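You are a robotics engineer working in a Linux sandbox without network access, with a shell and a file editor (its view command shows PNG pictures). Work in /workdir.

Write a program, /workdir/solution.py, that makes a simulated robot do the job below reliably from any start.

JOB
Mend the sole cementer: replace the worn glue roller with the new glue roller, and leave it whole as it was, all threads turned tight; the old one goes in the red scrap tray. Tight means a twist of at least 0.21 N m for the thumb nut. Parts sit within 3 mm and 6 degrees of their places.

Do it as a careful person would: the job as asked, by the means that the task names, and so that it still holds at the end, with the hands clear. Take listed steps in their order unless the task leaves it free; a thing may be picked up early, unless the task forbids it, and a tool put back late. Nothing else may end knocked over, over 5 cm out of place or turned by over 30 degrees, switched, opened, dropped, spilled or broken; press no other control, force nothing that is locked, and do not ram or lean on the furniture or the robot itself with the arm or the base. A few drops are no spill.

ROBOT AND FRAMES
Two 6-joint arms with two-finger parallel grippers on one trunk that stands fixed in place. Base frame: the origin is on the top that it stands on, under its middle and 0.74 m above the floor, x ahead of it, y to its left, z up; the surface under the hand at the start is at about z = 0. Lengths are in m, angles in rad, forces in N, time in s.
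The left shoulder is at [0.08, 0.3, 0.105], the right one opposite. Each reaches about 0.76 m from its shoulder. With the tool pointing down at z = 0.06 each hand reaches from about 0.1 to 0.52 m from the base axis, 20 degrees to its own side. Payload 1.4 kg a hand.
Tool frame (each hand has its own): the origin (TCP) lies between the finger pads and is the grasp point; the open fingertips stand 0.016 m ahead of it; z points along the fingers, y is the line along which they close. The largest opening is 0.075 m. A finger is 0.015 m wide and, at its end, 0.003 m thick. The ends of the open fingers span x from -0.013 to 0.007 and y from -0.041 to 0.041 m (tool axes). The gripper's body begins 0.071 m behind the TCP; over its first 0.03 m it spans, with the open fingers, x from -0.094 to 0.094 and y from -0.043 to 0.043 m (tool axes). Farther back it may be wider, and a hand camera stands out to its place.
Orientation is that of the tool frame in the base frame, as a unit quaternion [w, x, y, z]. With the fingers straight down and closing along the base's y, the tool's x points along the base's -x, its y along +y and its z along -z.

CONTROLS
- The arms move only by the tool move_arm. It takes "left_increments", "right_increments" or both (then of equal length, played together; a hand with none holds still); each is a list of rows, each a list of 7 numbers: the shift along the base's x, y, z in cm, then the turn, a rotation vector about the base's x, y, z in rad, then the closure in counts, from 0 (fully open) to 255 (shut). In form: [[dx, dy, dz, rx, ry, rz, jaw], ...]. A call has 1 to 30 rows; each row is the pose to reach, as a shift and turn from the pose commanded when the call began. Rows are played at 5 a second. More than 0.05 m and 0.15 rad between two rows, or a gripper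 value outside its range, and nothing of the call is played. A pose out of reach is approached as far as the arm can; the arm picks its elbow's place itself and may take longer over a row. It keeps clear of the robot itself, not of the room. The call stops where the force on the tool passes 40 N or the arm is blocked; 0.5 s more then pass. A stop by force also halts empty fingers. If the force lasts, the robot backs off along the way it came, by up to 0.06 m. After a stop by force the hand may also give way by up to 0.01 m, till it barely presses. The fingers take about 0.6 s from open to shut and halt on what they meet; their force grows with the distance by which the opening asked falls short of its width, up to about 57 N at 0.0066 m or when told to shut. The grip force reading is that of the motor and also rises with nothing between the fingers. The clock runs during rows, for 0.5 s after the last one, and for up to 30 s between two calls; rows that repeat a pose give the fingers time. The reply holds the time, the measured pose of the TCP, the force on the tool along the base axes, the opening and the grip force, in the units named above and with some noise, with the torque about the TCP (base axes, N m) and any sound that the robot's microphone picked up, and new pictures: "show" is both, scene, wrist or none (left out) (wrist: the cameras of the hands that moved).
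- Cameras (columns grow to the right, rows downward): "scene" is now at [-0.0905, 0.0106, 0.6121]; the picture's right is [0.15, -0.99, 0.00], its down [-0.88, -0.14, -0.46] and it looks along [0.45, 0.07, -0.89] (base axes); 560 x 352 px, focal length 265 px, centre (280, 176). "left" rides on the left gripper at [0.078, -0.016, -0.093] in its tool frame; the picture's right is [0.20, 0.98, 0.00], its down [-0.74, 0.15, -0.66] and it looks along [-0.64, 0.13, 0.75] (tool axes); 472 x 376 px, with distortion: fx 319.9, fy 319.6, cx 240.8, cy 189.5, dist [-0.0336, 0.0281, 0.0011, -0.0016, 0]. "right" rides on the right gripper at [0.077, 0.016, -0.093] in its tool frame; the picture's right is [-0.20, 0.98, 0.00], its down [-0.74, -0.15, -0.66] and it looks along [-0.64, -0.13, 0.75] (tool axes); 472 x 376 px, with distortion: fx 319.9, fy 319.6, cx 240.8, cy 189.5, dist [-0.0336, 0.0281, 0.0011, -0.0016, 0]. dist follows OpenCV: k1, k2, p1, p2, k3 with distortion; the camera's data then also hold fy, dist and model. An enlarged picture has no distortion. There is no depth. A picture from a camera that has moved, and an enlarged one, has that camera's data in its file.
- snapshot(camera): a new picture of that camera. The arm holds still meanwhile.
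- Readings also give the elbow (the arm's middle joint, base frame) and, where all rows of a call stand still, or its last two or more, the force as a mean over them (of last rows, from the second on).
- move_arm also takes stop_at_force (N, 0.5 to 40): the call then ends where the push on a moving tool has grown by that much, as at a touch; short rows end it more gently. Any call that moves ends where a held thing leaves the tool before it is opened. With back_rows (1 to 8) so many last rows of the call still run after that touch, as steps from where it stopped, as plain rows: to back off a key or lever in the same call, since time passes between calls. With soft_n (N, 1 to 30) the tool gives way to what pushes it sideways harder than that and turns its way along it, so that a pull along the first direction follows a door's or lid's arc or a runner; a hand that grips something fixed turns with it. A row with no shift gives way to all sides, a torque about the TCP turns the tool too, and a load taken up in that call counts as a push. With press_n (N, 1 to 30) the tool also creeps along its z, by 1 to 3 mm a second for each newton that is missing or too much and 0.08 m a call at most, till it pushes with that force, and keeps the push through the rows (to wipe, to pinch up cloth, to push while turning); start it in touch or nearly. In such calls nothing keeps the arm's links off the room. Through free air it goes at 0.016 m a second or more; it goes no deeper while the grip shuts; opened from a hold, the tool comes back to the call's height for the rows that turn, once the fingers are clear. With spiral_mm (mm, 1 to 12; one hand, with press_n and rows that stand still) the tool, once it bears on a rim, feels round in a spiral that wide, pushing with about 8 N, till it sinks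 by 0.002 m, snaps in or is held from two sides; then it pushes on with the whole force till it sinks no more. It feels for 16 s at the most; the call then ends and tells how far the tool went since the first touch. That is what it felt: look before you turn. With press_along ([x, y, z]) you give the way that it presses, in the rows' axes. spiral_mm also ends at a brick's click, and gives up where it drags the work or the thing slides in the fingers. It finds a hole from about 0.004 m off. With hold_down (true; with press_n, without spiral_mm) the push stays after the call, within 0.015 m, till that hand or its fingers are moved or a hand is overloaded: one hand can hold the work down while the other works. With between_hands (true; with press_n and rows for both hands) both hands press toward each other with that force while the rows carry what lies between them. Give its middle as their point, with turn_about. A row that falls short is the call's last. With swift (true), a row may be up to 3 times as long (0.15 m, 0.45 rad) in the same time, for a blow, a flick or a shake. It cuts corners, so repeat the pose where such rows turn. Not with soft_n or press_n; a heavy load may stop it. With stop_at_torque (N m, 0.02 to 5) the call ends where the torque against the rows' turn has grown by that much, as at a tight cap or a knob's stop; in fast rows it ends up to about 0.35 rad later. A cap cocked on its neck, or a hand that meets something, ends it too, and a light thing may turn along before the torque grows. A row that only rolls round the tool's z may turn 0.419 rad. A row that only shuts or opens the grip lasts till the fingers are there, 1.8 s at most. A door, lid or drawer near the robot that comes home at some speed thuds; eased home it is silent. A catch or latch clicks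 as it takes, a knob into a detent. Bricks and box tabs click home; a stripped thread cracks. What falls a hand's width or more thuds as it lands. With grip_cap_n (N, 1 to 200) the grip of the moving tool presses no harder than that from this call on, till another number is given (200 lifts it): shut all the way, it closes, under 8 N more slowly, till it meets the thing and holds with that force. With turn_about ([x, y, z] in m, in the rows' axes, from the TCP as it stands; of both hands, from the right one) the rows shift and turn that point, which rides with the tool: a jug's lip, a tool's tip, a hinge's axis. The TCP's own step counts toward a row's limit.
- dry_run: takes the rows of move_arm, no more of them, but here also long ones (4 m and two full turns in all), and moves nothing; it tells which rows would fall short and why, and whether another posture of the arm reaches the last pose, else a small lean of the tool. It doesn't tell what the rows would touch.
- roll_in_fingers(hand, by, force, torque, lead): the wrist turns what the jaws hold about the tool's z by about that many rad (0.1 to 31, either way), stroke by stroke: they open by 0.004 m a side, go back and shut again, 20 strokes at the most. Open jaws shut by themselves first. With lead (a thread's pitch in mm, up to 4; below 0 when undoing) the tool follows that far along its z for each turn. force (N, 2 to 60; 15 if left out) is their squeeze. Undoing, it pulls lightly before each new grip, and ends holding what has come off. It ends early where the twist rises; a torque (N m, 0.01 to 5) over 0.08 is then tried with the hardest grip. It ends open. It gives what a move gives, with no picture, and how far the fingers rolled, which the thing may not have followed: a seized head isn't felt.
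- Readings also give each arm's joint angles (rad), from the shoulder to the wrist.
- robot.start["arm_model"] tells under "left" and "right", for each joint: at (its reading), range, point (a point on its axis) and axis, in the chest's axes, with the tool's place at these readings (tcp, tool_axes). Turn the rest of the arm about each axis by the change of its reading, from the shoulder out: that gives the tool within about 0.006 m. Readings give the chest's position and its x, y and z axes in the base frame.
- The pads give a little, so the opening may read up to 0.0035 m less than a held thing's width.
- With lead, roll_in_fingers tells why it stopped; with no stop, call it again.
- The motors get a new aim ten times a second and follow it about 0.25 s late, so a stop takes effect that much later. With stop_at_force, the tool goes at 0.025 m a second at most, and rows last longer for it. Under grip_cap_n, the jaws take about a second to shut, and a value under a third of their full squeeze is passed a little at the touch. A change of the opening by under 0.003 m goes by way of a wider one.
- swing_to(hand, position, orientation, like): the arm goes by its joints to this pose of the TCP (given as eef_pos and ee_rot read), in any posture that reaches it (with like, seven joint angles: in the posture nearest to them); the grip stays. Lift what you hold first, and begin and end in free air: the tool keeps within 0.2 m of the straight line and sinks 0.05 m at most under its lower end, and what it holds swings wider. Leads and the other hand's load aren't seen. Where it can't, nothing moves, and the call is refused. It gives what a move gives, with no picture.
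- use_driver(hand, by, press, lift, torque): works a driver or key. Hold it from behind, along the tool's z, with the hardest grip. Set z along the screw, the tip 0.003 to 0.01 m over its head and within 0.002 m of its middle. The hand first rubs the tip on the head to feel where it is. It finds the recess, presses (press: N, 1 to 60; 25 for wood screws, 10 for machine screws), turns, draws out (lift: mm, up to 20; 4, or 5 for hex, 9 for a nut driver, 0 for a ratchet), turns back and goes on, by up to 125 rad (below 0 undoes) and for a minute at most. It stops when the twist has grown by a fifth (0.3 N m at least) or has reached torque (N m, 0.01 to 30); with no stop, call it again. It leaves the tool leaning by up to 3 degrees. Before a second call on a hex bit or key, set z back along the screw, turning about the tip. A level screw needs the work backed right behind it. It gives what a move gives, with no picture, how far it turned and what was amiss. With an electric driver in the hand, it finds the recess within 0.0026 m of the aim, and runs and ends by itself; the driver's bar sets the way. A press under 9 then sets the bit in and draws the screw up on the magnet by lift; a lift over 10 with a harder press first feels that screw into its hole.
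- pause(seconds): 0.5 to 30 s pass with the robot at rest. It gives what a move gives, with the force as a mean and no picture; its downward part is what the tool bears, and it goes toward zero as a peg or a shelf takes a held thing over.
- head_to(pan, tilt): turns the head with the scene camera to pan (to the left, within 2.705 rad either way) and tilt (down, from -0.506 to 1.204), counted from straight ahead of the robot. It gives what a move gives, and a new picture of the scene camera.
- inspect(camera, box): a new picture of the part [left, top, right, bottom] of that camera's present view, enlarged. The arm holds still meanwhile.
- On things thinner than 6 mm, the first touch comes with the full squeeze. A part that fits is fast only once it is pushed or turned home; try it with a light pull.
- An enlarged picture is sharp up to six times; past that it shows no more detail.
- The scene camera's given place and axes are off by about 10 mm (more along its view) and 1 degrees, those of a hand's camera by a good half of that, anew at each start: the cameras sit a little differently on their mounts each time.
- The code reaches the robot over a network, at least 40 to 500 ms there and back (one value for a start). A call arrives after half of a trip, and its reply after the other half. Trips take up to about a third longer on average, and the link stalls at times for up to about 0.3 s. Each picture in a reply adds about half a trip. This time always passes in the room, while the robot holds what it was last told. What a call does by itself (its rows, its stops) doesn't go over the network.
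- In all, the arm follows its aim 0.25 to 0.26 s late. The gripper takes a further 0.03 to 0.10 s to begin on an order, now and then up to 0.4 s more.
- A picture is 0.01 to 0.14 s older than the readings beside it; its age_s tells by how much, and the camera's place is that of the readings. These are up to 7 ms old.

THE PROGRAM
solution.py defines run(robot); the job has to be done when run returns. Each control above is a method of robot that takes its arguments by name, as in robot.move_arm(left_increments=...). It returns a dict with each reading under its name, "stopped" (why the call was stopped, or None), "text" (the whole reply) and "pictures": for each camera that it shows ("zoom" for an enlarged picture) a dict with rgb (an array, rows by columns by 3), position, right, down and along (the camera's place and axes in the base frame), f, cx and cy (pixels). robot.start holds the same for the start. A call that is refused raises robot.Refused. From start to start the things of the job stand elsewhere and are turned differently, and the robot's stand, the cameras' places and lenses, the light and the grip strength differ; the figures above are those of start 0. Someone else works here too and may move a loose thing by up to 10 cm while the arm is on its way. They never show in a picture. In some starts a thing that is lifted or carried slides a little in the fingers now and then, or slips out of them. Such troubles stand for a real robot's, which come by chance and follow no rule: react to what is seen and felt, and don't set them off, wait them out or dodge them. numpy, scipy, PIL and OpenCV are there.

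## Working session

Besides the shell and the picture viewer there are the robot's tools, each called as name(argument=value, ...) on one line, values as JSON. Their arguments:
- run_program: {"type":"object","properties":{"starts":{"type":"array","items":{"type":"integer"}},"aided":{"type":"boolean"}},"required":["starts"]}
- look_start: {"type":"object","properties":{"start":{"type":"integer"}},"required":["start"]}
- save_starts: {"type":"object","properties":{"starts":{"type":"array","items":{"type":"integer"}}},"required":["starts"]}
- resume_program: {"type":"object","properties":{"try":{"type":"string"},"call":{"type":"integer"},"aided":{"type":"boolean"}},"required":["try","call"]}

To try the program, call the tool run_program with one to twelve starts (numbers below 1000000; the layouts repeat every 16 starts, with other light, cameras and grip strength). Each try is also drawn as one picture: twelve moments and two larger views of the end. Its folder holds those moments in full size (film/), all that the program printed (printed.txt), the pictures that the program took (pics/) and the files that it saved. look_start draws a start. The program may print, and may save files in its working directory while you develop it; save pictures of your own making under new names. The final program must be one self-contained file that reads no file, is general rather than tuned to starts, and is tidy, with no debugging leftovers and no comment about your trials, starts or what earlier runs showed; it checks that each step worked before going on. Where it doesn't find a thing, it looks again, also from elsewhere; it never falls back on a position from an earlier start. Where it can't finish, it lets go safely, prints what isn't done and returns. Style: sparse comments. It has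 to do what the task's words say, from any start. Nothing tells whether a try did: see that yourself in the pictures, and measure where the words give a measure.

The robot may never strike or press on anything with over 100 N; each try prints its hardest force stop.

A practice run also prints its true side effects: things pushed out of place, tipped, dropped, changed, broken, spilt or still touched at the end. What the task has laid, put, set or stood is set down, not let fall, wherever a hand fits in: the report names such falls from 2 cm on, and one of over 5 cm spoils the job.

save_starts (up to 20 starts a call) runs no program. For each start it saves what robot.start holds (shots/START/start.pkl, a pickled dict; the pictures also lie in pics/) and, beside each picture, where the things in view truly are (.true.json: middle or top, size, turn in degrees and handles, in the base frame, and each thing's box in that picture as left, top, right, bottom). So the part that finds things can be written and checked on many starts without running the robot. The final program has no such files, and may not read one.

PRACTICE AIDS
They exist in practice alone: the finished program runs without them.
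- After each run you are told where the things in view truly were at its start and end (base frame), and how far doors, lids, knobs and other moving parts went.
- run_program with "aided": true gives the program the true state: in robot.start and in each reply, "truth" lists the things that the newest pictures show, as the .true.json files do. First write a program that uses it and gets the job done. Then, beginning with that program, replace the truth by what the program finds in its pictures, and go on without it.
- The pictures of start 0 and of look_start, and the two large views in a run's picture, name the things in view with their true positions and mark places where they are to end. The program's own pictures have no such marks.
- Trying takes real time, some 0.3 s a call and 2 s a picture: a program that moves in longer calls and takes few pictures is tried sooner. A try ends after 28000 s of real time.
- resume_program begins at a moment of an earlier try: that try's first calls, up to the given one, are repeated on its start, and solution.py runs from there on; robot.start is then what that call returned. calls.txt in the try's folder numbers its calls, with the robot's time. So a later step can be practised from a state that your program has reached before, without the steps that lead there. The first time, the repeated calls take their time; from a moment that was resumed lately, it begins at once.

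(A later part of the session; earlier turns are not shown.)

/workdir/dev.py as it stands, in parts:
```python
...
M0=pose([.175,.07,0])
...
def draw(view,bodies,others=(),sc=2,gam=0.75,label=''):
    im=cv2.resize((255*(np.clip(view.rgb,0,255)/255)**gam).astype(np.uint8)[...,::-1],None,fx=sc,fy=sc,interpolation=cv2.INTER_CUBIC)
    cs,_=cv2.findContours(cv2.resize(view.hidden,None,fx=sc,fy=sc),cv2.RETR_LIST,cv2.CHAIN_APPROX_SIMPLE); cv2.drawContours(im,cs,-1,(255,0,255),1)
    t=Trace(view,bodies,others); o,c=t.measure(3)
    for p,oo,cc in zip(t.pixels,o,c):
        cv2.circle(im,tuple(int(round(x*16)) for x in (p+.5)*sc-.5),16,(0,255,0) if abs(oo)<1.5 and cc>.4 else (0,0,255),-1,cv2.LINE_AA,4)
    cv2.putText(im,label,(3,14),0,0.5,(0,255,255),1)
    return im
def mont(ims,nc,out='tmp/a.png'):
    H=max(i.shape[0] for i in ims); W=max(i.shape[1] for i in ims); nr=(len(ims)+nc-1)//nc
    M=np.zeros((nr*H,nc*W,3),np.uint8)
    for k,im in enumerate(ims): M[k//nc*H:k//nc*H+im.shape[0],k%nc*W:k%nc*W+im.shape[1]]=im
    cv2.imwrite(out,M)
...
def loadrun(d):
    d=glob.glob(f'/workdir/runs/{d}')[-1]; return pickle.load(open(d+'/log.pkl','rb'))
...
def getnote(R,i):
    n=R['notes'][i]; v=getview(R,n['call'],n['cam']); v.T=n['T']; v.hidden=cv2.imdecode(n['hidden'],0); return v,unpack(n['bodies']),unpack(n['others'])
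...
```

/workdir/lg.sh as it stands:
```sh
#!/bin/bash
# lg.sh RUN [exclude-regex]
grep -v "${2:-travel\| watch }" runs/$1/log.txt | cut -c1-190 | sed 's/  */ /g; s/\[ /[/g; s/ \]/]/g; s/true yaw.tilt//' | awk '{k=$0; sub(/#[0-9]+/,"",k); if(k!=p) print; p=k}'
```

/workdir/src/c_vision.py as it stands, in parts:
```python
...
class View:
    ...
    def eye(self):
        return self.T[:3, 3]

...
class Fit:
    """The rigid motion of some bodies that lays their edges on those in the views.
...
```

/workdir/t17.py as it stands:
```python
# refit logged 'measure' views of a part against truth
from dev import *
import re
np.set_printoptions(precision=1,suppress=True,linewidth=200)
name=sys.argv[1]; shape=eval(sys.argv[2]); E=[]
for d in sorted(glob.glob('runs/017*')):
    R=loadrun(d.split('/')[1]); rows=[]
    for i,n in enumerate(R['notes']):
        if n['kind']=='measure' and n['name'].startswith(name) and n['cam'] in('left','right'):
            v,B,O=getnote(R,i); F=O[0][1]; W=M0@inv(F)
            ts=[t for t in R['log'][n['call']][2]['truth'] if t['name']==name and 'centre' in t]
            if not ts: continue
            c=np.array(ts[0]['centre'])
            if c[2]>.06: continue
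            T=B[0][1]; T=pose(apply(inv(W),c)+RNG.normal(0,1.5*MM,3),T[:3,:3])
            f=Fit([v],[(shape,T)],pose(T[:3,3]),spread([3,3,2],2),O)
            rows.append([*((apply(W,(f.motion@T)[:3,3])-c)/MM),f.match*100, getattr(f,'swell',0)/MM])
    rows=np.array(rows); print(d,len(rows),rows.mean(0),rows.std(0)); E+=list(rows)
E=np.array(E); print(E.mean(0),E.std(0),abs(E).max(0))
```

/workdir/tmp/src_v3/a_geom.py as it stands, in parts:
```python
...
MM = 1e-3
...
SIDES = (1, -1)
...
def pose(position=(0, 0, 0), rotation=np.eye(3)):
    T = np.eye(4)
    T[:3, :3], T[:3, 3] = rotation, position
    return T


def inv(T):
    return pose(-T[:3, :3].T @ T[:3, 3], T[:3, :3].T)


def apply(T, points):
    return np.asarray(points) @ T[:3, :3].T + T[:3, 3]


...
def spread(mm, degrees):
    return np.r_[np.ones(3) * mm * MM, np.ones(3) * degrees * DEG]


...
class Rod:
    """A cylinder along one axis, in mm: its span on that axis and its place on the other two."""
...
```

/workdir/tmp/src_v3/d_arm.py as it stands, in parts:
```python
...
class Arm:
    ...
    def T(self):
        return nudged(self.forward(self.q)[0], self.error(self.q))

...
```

View /workdir/tmp/a.png

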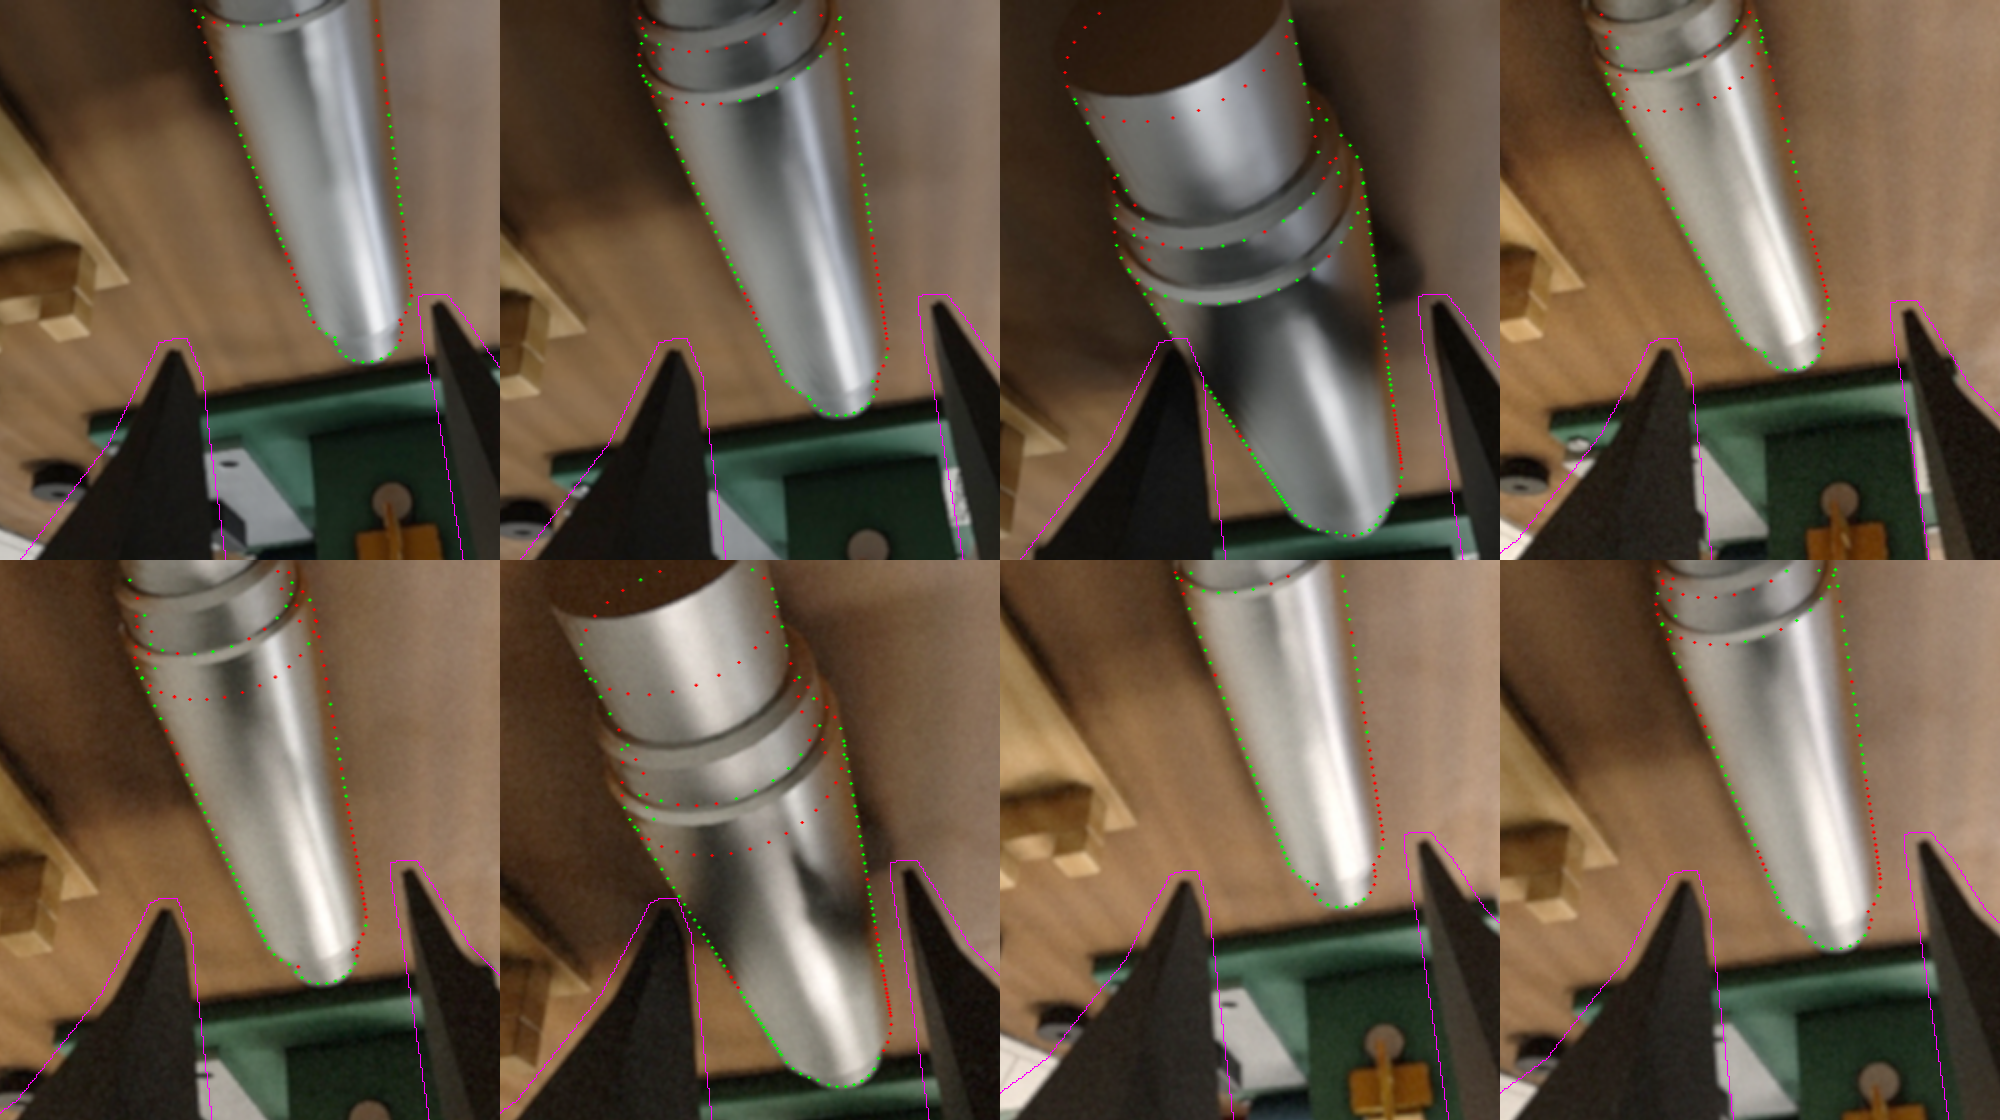

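```bash
cd /workdir && python3 - <<'EOF'
from dev import *
R=loadrun('017_start113')
seen=set()
for n,k,r in R['log']:
    for t in r.get('truth',[]):
        if t['name'] not in seen: seen.add(t['name']); print({a:b for a,b in t.items() if a!='box'})
EOF
cat > t19.py <<'EOF'
from dev import *
def fn(p): return [([Rod("chrome",1,(-p['a'],p['a']),p['ra']),Rod("chrome",1,(-p['b'],p['b']),p['rb']),Rod("chrome",1,(-p['c'],p['c']),p['rc']),*[Rod("worn",1,(j*p['c'],j*(p['c']+.1)),p['rc']) for j in SIDES]],np.eye(4))]
ims=[]
p=dict(a=float(sys.argv[1]),b=float(sys.argv[2]),c=float(sys.argv[3]),ra=17,rb=float(sys.argv[4]),rc=12)
S=fn(p)[0][0]
for d in ['017_start113','017_start114','017_start116','017_start117']:
    R=loadrun(d); name='pressure roller'
    I=[i for i,n in enumerate(R['notes']) if n['kind']=='measure' and n['name'].startswith(name) and n['cam'] in('left','right')]
    for i in (I[4],I[5]):
        v,B,O=getnote(R,i); T=B[0][1]; F=O[0][1]; W=M0@inv(F)
        c=[t for t in R['log'][R['notes'][i]['call']][2]['truth'] if t['name']==name][0]['centre']; T=pose(apply(inv(W),c),T[:3,:3])
        f=Fit([v],[(S,T)],pose(T[:3,3]),spread([3,3,2],2),O)
        ims.append(draw(v,[(S,f.motion@T)],O,sc=2,label='%d %.2f %s'%(i,f.match,np.round(f.step[:3]/MM,1)))[:560,180:680])
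mont(ims[:8],4)
EOF
python3 t19.py 52.3 59 76 15
```

```text
{'name': 'new glue roller', 'centre': [0.269, -0.206, 0.03], 'size': [0.158, 0.044, 0.044], 'yaw': -90.0, 'tilt': 7, 'foot_top_z': [0.005, 0.055]}
{'name': 'bridge plate', 'centre': [0.175, 0.07, 0.132], 'size': [0.164, 0.072, 0.028], 'yaw': -90.0, 'tilt': 0, 'foot_top_z': [0.118, 0.146]}
{'name': 'gap block', 'centre': [0.175, -0.014, 0.094], 'size': [0.062, 0.052, 0.06], 'yaw': -90.0, 'tilt': 0, 'foot_top_z': [0.064, 0.124]}
{'name': 'thumb nut', 'centre': [0.151, 0.004, 0.134], 'size': [0.03, 0.03, 0.015], 'yaw': -90.0, 'tilt': 0, 'foot_top_z': [0.126, 0.141]}
{'name': 'worn glue roller', 'centre': [0.175, 0.074, 0.052], 'size': [0.158, 0.044, 0.044], 'yaw': -90.0, 'tilt': 0, 'foot_top_z': [0.03, 0.074]}
{'name': 'red scrap tray', 'top': [0.226, 0.383, 0.004], 'size': [0.214, 0.104], 'yaw': -117.0}
{'name': 'leaflet', 'centre': [0.534, 0.156, 0.133], 'size': [0.42, 0.193, 0.265], 'yaw': -88.0, 'tilt': 0, 'foot_top_z': [0.0, 0.265]}
{'name': 'scrap tray', 'centre': [0.226, 0.383, 0.018], 'size': [0.22, 0.11, 0.035], 'yaw': -117.0, 'tilt': 0, 'foot_top_z': [0.0, 0.035]}
{'name': 'heel block', 'centre': [-0.05, 0.29, 0.032], 'size': [0.042, 0.061, 0.063], 'yaw': 179.0, 'tilt': 0, 'foot_top_z': [0.0, 0.063]}
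{'name': 'pressure roller', 'centre': [0.175, 0.07, 0.098], 'size': [0.15, 0.034, 0.034], 'yaw': -90.0, 'tilt': 0, 'foot_top_z': [0.081, 0.115]}
```

View /workdir/tmp/a.png

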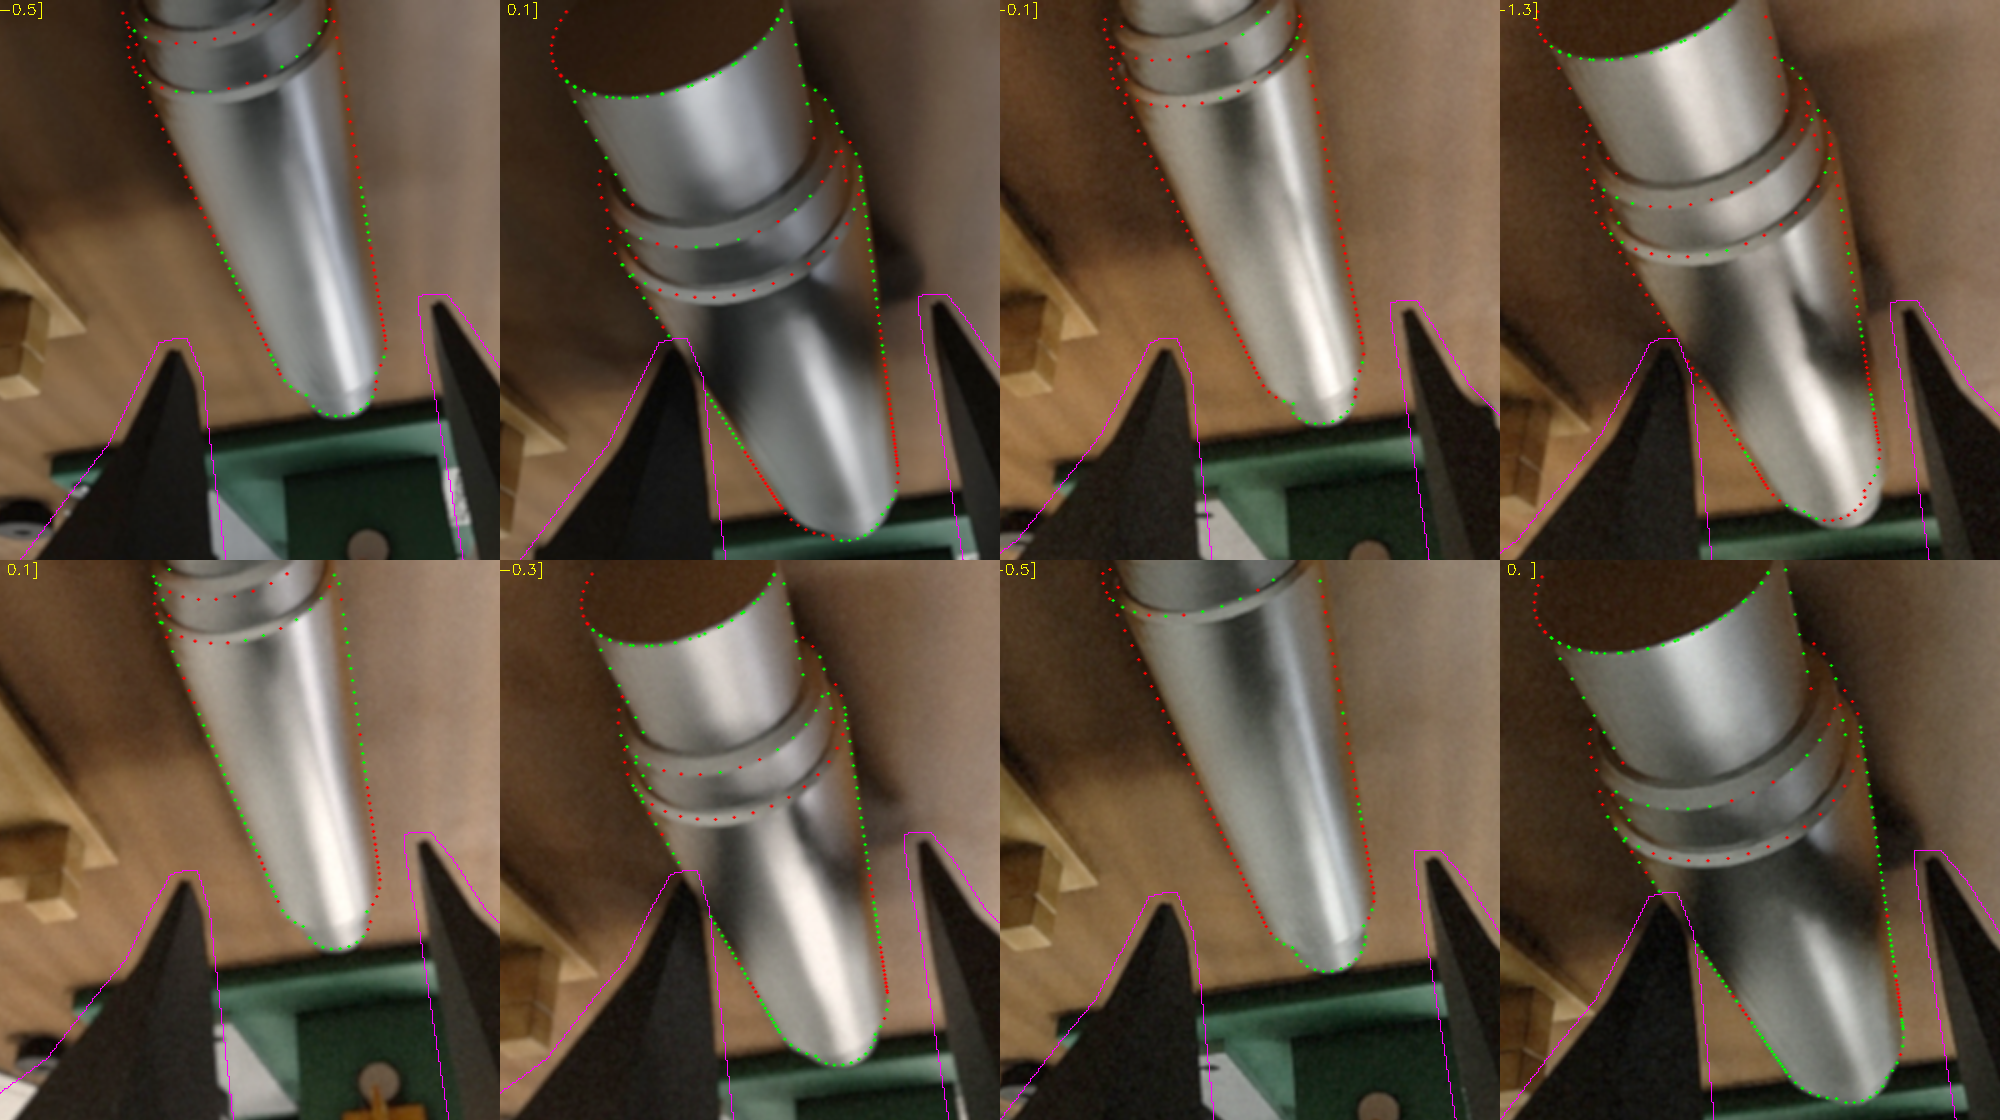

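```bash
cd /workdir && for S in \
'[Rod("chrome",1,(-h,h),r) for h,r in ((51,17),(58,14),(75,12))]+[Rod("worn",1,(j*75,j*75.1),12) for j in SIDES]' \
'[Rod("chrome",1,(-h,h),r) for h,r in ((51,17),(58,14),(75,12))]+[Rod(c,1,(j*a,j*b),r) for j in SIDES for c,a,b,r in (("worn",75,75.1,12),("black",51,52,14.1),("black",58,59,12.1))]' \
'[Rod("chrome",1,(-h,h),r) for h,r in ((50,17),(58,15),(75,12))]+[Rod(c,1,(j*a,j*b),r) for j in SIDES for c,a,b,r in (("worn",75,75.1,12),("black",50,51,15.1),("black",58,59,12.1))]' \
'[Rod("chrome",1,(-h,h),r) for h,r in ((50,17),(58.5,15),(75,12))]+[Rod(c,1,(j*a,j*b),r) for j in SIDES for c,a,b,r in (("worn",75,75.1,12),("black",50,51,15.1),("black",58.5,59.5,12.1))]' \
; do python3 t17.py "pressure roller" "$S" | tail -1; done
```

```text
[-0.1  0.9 -0.4 58.8 -0.5] [0.7 1.6 1.1 7.4 0.5] [ 1.5  7.5  3.  73.6  2.1]
[-0.   0.8 -0.1 54.4 -0.7] [0.7 1.3 1.1 7.2 0.5] [ 1.9  3.6  2.7 73.8  1.9]
[-0.2  0.5 -0.1 61.2 -0.5] [0.4 0.8 0.9 8.8 0.5] [ 1.3  3.   2.8 79.3  1.7]
[-0.2  0.5 -0.1 59.1 -0.4] [0.6 0.9 0.9 7.2 0.5] [ 1.6  2.9  2.7 77.   1.7]
```

```bash
cd /workdir && for S in \
'[Rod("plate",1,(-h,h),r) for h,r in ((50,17),(58,15),(75,12))]+[Rod(c,1,(j*a,j*b),r) for j in SIDES for c,a,b,r in (("worn",75,75.1,12),("black",50,51,15.1),("black",58,59,12.1))]' \
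'[Rod("chrome",1,(-h,h),r) for h,r in ((50,17),(58,15),(75,12))]+[Rod(c,1,(j*a,j*b),r) for j in SIDES for c,a,b,r in (("worn",75,75.1,12),("black",50,50.7,15.1),("black",58,58.7,12.1))]' \
'[Rod("chrome",1,(-h,h),r) for h,r in ((50,17),(58,15),(75,12))]+[Rod(c,1,(j*a,j*b),r) for j in SIDES for c,a,b,r in (("worn",75,75.1,12),("black",50,51,15.1),("black",58,59,12.1))]' \
; do python3 t17.py "pressure roller" "$S" ; done
```

```text
runs/017_start112 6 [-0.3  1.2 -0.6 60.7  0. ] [0.4 0.6 1.4 8.  0. ]
runs/017_start113 6 [-0.8  0.3  0.1 61.2  0. ] [0.4 0.6 0.6 7.6 0. ]
runs/017_start114 6 [-1.2  0.5 -0.  60.9  0. ] [0.6 0.7 0.7 7.5 0. ]
runs/017_start115 8 [-0.7  0.3 -1.2 59.4  0. ] [0.5 0.5 1.2 9.7 0. ]
runs/017_start116 6 [-0.2  0.4 -0.3 59.6  0. ] [0.2 0.5 0.5 7.2 0. ]
runs/017_start117 6 [ 0.1  1.3 -0.4 65.8  0. ] [0.1 0.7 0.4 5.2 0. ]
runs/017_start118 6 [-0.3  0.6  0.4 61.8  0. ] [0.5 0.5 0.8 8.2 0. ]
runs/017_start119 6 [ 0.1  1.8 -0.9 61.7  0. ] [0.2 0.8 0.6 7.3 0. ]
[-0.4  0.8 -0.4 61.3  0. ] [0.6 0.8 1.  8.  0. ] [ 1.6  3.5  3.5 74.9  0. ]
runs/017_start112 6 [-0.1  1.  -0.6 59.5 -0.3] [0.6 1.1 1.4 6.9 0.3]
runs/017_start113 6 [-0.9 -0.2  0.5 61.9 -0.5] [0.5 0.3 0.2 9.  0.4]
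runs/017_start114 6 [-0.8  1.1 -0.3 60.5 -0.3] [0.7 1.7 1.6 7.5 0.3]
runs/017_start115 8 [-0.1  0.2 -1.2 60.4 -0.8] [ 0.6  1.   1.  11.9  0.5]
runs/017_start116 6 [-0.2 -0.3  0.4 60.2 -0.2] [0.3 0.5 0.5 6.6 0.1]
runs/017_start117 6 [ 0.3  0.3  0.3 65.7 -0.6] [0.4 1.  0.8 6.7 0.6]
runs/017_start118 6 [-0.3  0.8  0.6 63.5 -0.1] [ 0.5  0.5  0.7 10.   0.1]
runs/017_start119 6 [ 0.2  1.3 -0.5 61.1 -0.5] [0.3 1.  0.7 6.4 0.4]
[-0.2  0.5 -0.2 61.5 -0.4] [0.6 1.1 1.1 8.7 0.4] [ 1.6  3.8  3.3 78.3  1.7]
runs/017_start112 6 [-0.3  1.  -0.3 61.4 -0.2] [0.4 0.6 1.2 7.6 0.1]
runs/017_start113 6 [-0.6 -0.3  0.6 59.6 -0.7] [0.3 0.5 0.3 8.3 0.6]
runs/017_start114 6 [-0.4  0.9 -0.7 57.7 -0.5] [0.6 1.  1.1 8.6 0.4]
runs/017_start115 8 [-0.   0.1 -0.9 60.  -1. ] [ 0.3  1.   0.8 12.4  0.5]
runs/017_start116 6 [-0.2  0.   0.1 59.7 -0.2] [0.2 0.4 0.3 6.8 0.1]
runs/017_start117 6 [ 0.1  0.9  0.1 65.6 -0.3] [0.1 0.7 0.3 5.7 0.2]
runs/017_start118 6 [-0.2  0.7  0.6 60.9 -0.6] [0.4 0.3 0.8 9.6 0.5]
runs/017_start119 6 [-0.1  0.8 -0.  65.2 -0.3] [0.2 0.7 0.5 2.9 0.3]
[-0.2  0.5 -0.1 61.2 -0.5] [0.4 0.8 0.9 8.8 0.5] [ 1.3  3.   2.8 79.3  1.7]
```

```bash
cd /workdir && sed -i 's/spread(\[3,3,2\],2),O)/spread(*eval(sys.argv[3])),O)/' t17.py && for S in \
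'[Rod("plate",1,(-h,h),r) for h,r in ((50,17),(58,15),(75,12))]+[Rod(c,1,(j*a,j*b),r) for j in SIDES for c,a,b,r in (("worn",75,75.1,12),("black",50,51,15.1),("black",58,59,12.1))]' \
'[Rod("chrome",1,(-h,h),r) for h,r in ((50,17),(58,15),(75,12))]+[Rod(c,1,(j*a,j*b),r) for j in SIDES for c,a,b,r in (("worn",75,75.1,12),("black",50,51,15.1),("black",58,59,12.1))]' \
; do python3 t17.py "pressure roller" "$S" "9,9" | tail -1 ;  python3 t17.py "pressure roller" "$S" "[9,9,3],[3,3,9]" | tail -1; done
```

```text
[-0.   1.9 -1.7 61.2  0. ] [0.7 1.7 2.6 8.8 0. ] [ 2.2  6.7  9.4 78.3  0. ]
[-0.3  1.2 -0.7 61.5  0. ] [0.6 1.1 1.2 8.4 0. ] [ 1.7  4.7  4.2 76.8  0. ]
[ 0.   1.3 -1.1 60.3 -0.4] [0.7 1.7 2.1 9.  0.4] [ 1.7  6.3  5.8 79.3  1.6]
[-0.2  0.7 -0.3 60.6 -0.5] [0.5 1.2 1.1 9.7 0.5] [ 1.4  4.4  2.9 82.1  1.7]
```

```bash
cd /workdir && cp tmp/src_v3/c_vision.py src/ && cp tmp/src_v3/b_model.py src/ && grep -l "slipped\|left the tool\|leaves the tool" runs/*/log.txt runs/*/printed.txt; grep -h -B8 -A3 "left the\|slipped" runs/015*/log.txt | cut -c1-200 | head -60; grep -h " slide " runs/017*/log.txt | awk '{$1="";print}' | sort | uniq | python3 -c "
import sys,numpy as np
a=np.array([[float(x) for x in l.split('[')[1].split(']')[0].split()] for l in sys.stdin]); print(len(a),a.mean(0).round(1),a.std(0).round(1),abs(a).max(0))"
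```

```text
runs/013_start6/log.txt
runs/015_start105/log.txt
runs/015_start110/log.txt
[153] pull -0.2 0.0279 [-1.  -7.7 -9.4]
[157] seized thumb nut 0.0283 51.5
[159] pull 0.2 0.0283 [-0.4 -4.3 -5.7]
[163] #22 sight right n=191 w=1.3 sd=0.4 0.66 [ 0.3  0.2  0.  -0.1 -0.1 -0.1]
[165] seized thumb nut 0.0286 52.0
[167] pull 6.8 0.0286 [-0.8 -3.5 -3.4]
[167] strokes 13
[167] travel right top 168 tip 3 3 0
[168]    >> move_arm stopped in row 15 (right hand): the held thing left the tool; the commanded pose is now the measured one ['stopped in row 15 (right hand): the held thing left the tool; the comman
[168] Traceback (most recent call last):
  File "solution.py", line 1258, in run
    try: _run(Spy(robot))
--
  File "solution.py", line 993, in set_down
    self.travel(arm, goal)
    ~~~~~~~~~~~^^^^^^^^^^^
  File "solution.py", line 933, in travel
    return arm.move(*path, opening=opening)
           ~~~~~~~~^^^^^^^^^^^^^^^^^^^^^^^^
  File "solution.py", line 637, in move
    raise Trouble(f"the {self.name} arm was stopped: {reply['stopped']}")
<run_path>.Trouble: the right arm was stopped: stopped in row 15 (right hand): the held thing left the tool; the commanded pose is now the measured one

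[168] real 448 cpu 15
--
[244] travel right top 170 tip 0 0 0
[245] ===== step 12 t=468.2 ['park', 'left', 'gap block', 172, 40]
[245] travel left top 170 tip 0 0 0
[247] #54 sight left n=230 w=1.3 sd=0.5 0.68 [-1.2 -0.3  0.5 -0.2 -0.2 -0.3]
[249] #55 sight left n=213 w=1.3 sd=0.4 0.67 [ 0.4  0.7 -0.3  0.1 -0.1 -0.1]
[253] seized gap block 0.0027 53.0
[254] lift [ 0.5  0.4 -2.4 -0.  -0.  -0.1] [-1.7 -0.6 -3.1] 0.0027
[255] lift [ 0.7 -0.3 -1.7 -0.1  0.  -0.1] [-2.6  0.6 -3.5] 0.0036
[256]    >> move_arm stopped in row 3 (left hand): the held thing left the tool; the commanded pose is now the measured one ['stopped in row 3 (left hand): the held thing left the tool; the commanded 
[256] Traceback (most recent call last):
  File "solution.py", line 1258, in run
    try: _run(Spy(robot))
--
  File "solution.py", line 975, in take
    self.lift(arm, part.depth + 0.004 if seated else 0.05 if part is self.new else 0.015)
    ~~~~~~~~~^^^^^^^^^^^^^^^^^^^^^^^^^^^^^^^^^^^^^^^^^^^^^^^^^^^^^^^^^^^^^^^^^^^^^^^^^^^^
  File "solution.py", line 987, in lift
    arm.move(shifted(start, Z * rise), pace=0.008, touch=True)
    ~~~~~~~~^^^^^^^^^^^^^^^^^^^^^^^^^^^^^^^^^^^^^^^^^^^^^^^^^^
  File "solution.py", line 637, in move
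    raise Trouble(f"the {self.name} arm was stopped: {reply['stopped']}")
<run_path>.Trouble: the left arm was stopped: stopped in row 3 (left hand): the held thing left the tool; the commanded pose is now the measured one

[256] real 587 cpu 27
54 [-0.1  0.2  0.   0.8  0.1  0. ] [0.2 2.5 1.6 4.7 0.4 0.2] [ 0.6  8.9  3.9 33.5  1.4  0.8]
```

```bash
cd /workdir && ls runs/015_start105 runs/017_start119; cat runs/015_start105/printed.txt | tail -5; ./lg.sh 017_start119 | grep -n -B3 -A45 "TROUBLE the thumb nut is not" | grep -v "sight\|measure\|check [^t]" | head -60
```

```text
runs/015_start105:
calls.txt
film
film.png
log.pkl
log.txt
pics
printed.txt
solution.py

runs/017_start119:
calls.txt
film
film.png
log.pkl
log.txt
pics
printed.txt
solution.py
CRASH
584-[670] check thumb nut at [349.7 -77.6 7.5] rot [-0. 0. -0.] err [13.7 54.4 -0.5]  -32.0 0
585:[670] TROUBLE the thumb nut is not where it was
586-[670] ===== round 16 t=1242.7
591-[676] #272 recall thumb nut 0.00 [354.7 -72.7 7.4 -0. -0. 0.6]
592-[677] #273 find thumb nut odd=0.7 0.70 [340.4 -126.2 12.1 -30.4 -23.4 80.3]
593-[677] check thumb nut at [334.6 -130.9 12.1] rot [-30.5 -23.2 79.7] err [-1.4 1.1 4.1]  -32.0 0
594-[677] ----- fit thumb nut
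597-[679] check thumb nut at [332.9 -131. 9.2] rot [24.5 -31.2 -93.9] err [-3.1 1. 1.2]  -32.0 0
600-[681] check thumb nut at [333.4 -130.7 9.2] rot [24.4 -31.1 -93.9] err [-2.6 1.3 1.2]  -32.0 0
603-[683] check thumb nut at [335.2 -131. 10.8] rot [23.6 -30.3 -94.2] err [-0.8 1. 2.8]  -32.0 0
604-[687] seized thumb nut 0.0268 53.0
605-[688] lift [0.2 0.3 -1.2 -0.2 0.3 0.1] [0.5 -0.8 -1.8] 0.0268
608-[689] check thumb nut at [337.5 -131.5 17.5] rot [-1.1 -2.6 -97.9] err [1.5 0.5 -0.5]  -31.0 2
611-[692] check thumb nut at [152.3 0.6 155.3] rot [-1.2 0.5 -17.7] err [0.3 0.6 0.3]  49.0 2
612-[692] slide [0.1 -8.9 -0.5 33.5 -0.1 0.]
613-[692] TROUBLE the thumb nut sits askew in the fingers
614-[692] ===== round 17 t=1278.0
615-[692] room 0 0.0 0.0
618-[694] check thumb nut at [345.7 -69.9 21.5] rot [-0.6 -0.5 0.8] err [0.7 5.1 1.5]  67.0 1
619-[697] down 0.003 [-0.3 1. 0.6 0.4 0.1 0.1] [-1.4 -0.2 5.]
622-[701] check thumb nut at [346.1 -75. 8.6] rot [-0. -0.3 0.] err [1.1 5. 0.6]  66.0 0
628-[707] check thumb nut at [344.3 -82. 7.5] rot [0. 0. 0.] err [-0.7 -2. -0.5]  66.0 0
629-[707] ----- fit thumb nut
```

```bash
cd /workdir && for r in runs/017*; do grep -h " watch " $r/log.txt | python3 -c "
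import sys,numpy as np
np.set_printoptions(precision=1,suppress=True,linewidth=200)
L=list(sys.stdin); a=np.array([[float(x) for x in l.split('[')[2].split(']')[0].split()] for l in L]); m=[float(l.split()[2]) for l in L]; print(len(a),a.mean(0),a.std(0),abs(a).max(0),min(m))"; done; grep -c head_to runs/017*/calls.txt; grep -h " machine " runs/017*/log.txt
```

```text
38 [ 1.3 -4.6 -0.8  0.  -0.  -0. ] [0.4 0.7 0.4 0.  0.  0. ] [3.  7.4 1.3 0.1 0.1 0.1] 0.78
29 [-5.6 -2.6 -0.1 -0.1 -0.1  0. ] [0.9 0.5 0.4 0.  0.  0. ] [8.3 3.7 0.7 0.1 0.1 0.1] 0.71
30 [ 5.   3.2  1.8 -0.1 -0.   0. ] [0.7 0.9 0.4 0.  0.  0. ] [7.2 6.1 2.6 0.1 0.1 0. ] 0.77
7 [-3.   1.1  0.7  0.  -0.   0. ] [1.5 0.3 0.5 0.1 0.  0. ] [5.6 1.7 1.2 0.1 0.1 0. ] 0.76
30 [ 0.4 -1.6  0.2 -0.1 -0.  -0. ] [0.1 0.4 0.2 0.  0.1 0. ] [0.6 2.2 0.6 0.2 0.1 0.1] 0.77
29 [ 5.  -0.8  0.  -0.1 -0.   0. ] [0.8 0.2 0.3 0.1 0.  0. ] [7.5 1.  0.6 0.2 0.1 0. ] 0.75
31 [ 0.2 -2.  -0.3  0.  -0.   0. ] [0.2 0.5 0.2 0.  0.1 0. ] [1.1 3.5 0.7 0.1 0.1 0. ] 0.76
30 [ 0.3  0.3  0.5 -0.1 -0.1  0. ] [0.6 0.8 0.3 0.1 0.  0. ] [1.3 2.2 1.1 0.2 0.1 0. ] 0.75
runs/017_start112/calls.txt:33
runs/017_start113/calls.txt:34
runs/017_start114/calls.txt:34
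runs/017_start115/calls.txt:41
runs/017_start116/calls.txt:31
runs/017_start117/calls.txt:34
runs/017_start118/calls.txt:33
runs/017_start119/calls.txt:36
[3]  machine  0.84 [158.6  65.6   0.    0.    0.   -0.4]
[3]  machine  0.82 [173.1  92.4   0.    0.    0.    0.8]
[3]  machine  0.83 [188.   52.7   0.    0.    0.    0.6]
[3]  machine  0.83 [181.5  80.8   0.    0.    0.    0. ]
[3]  machine  0.84 [172.   75.    0.    0.    0.    1.1]
[3]  machine  0.83 [170.3  57.7   0.    0.    0.    0.1]
[3]  machine  0.84 [167.3  66.7   0.    0.    0.   -0.4]
[3]  machine  0.83 [178.6  72.9   0.    0.    0.    0.6]
```

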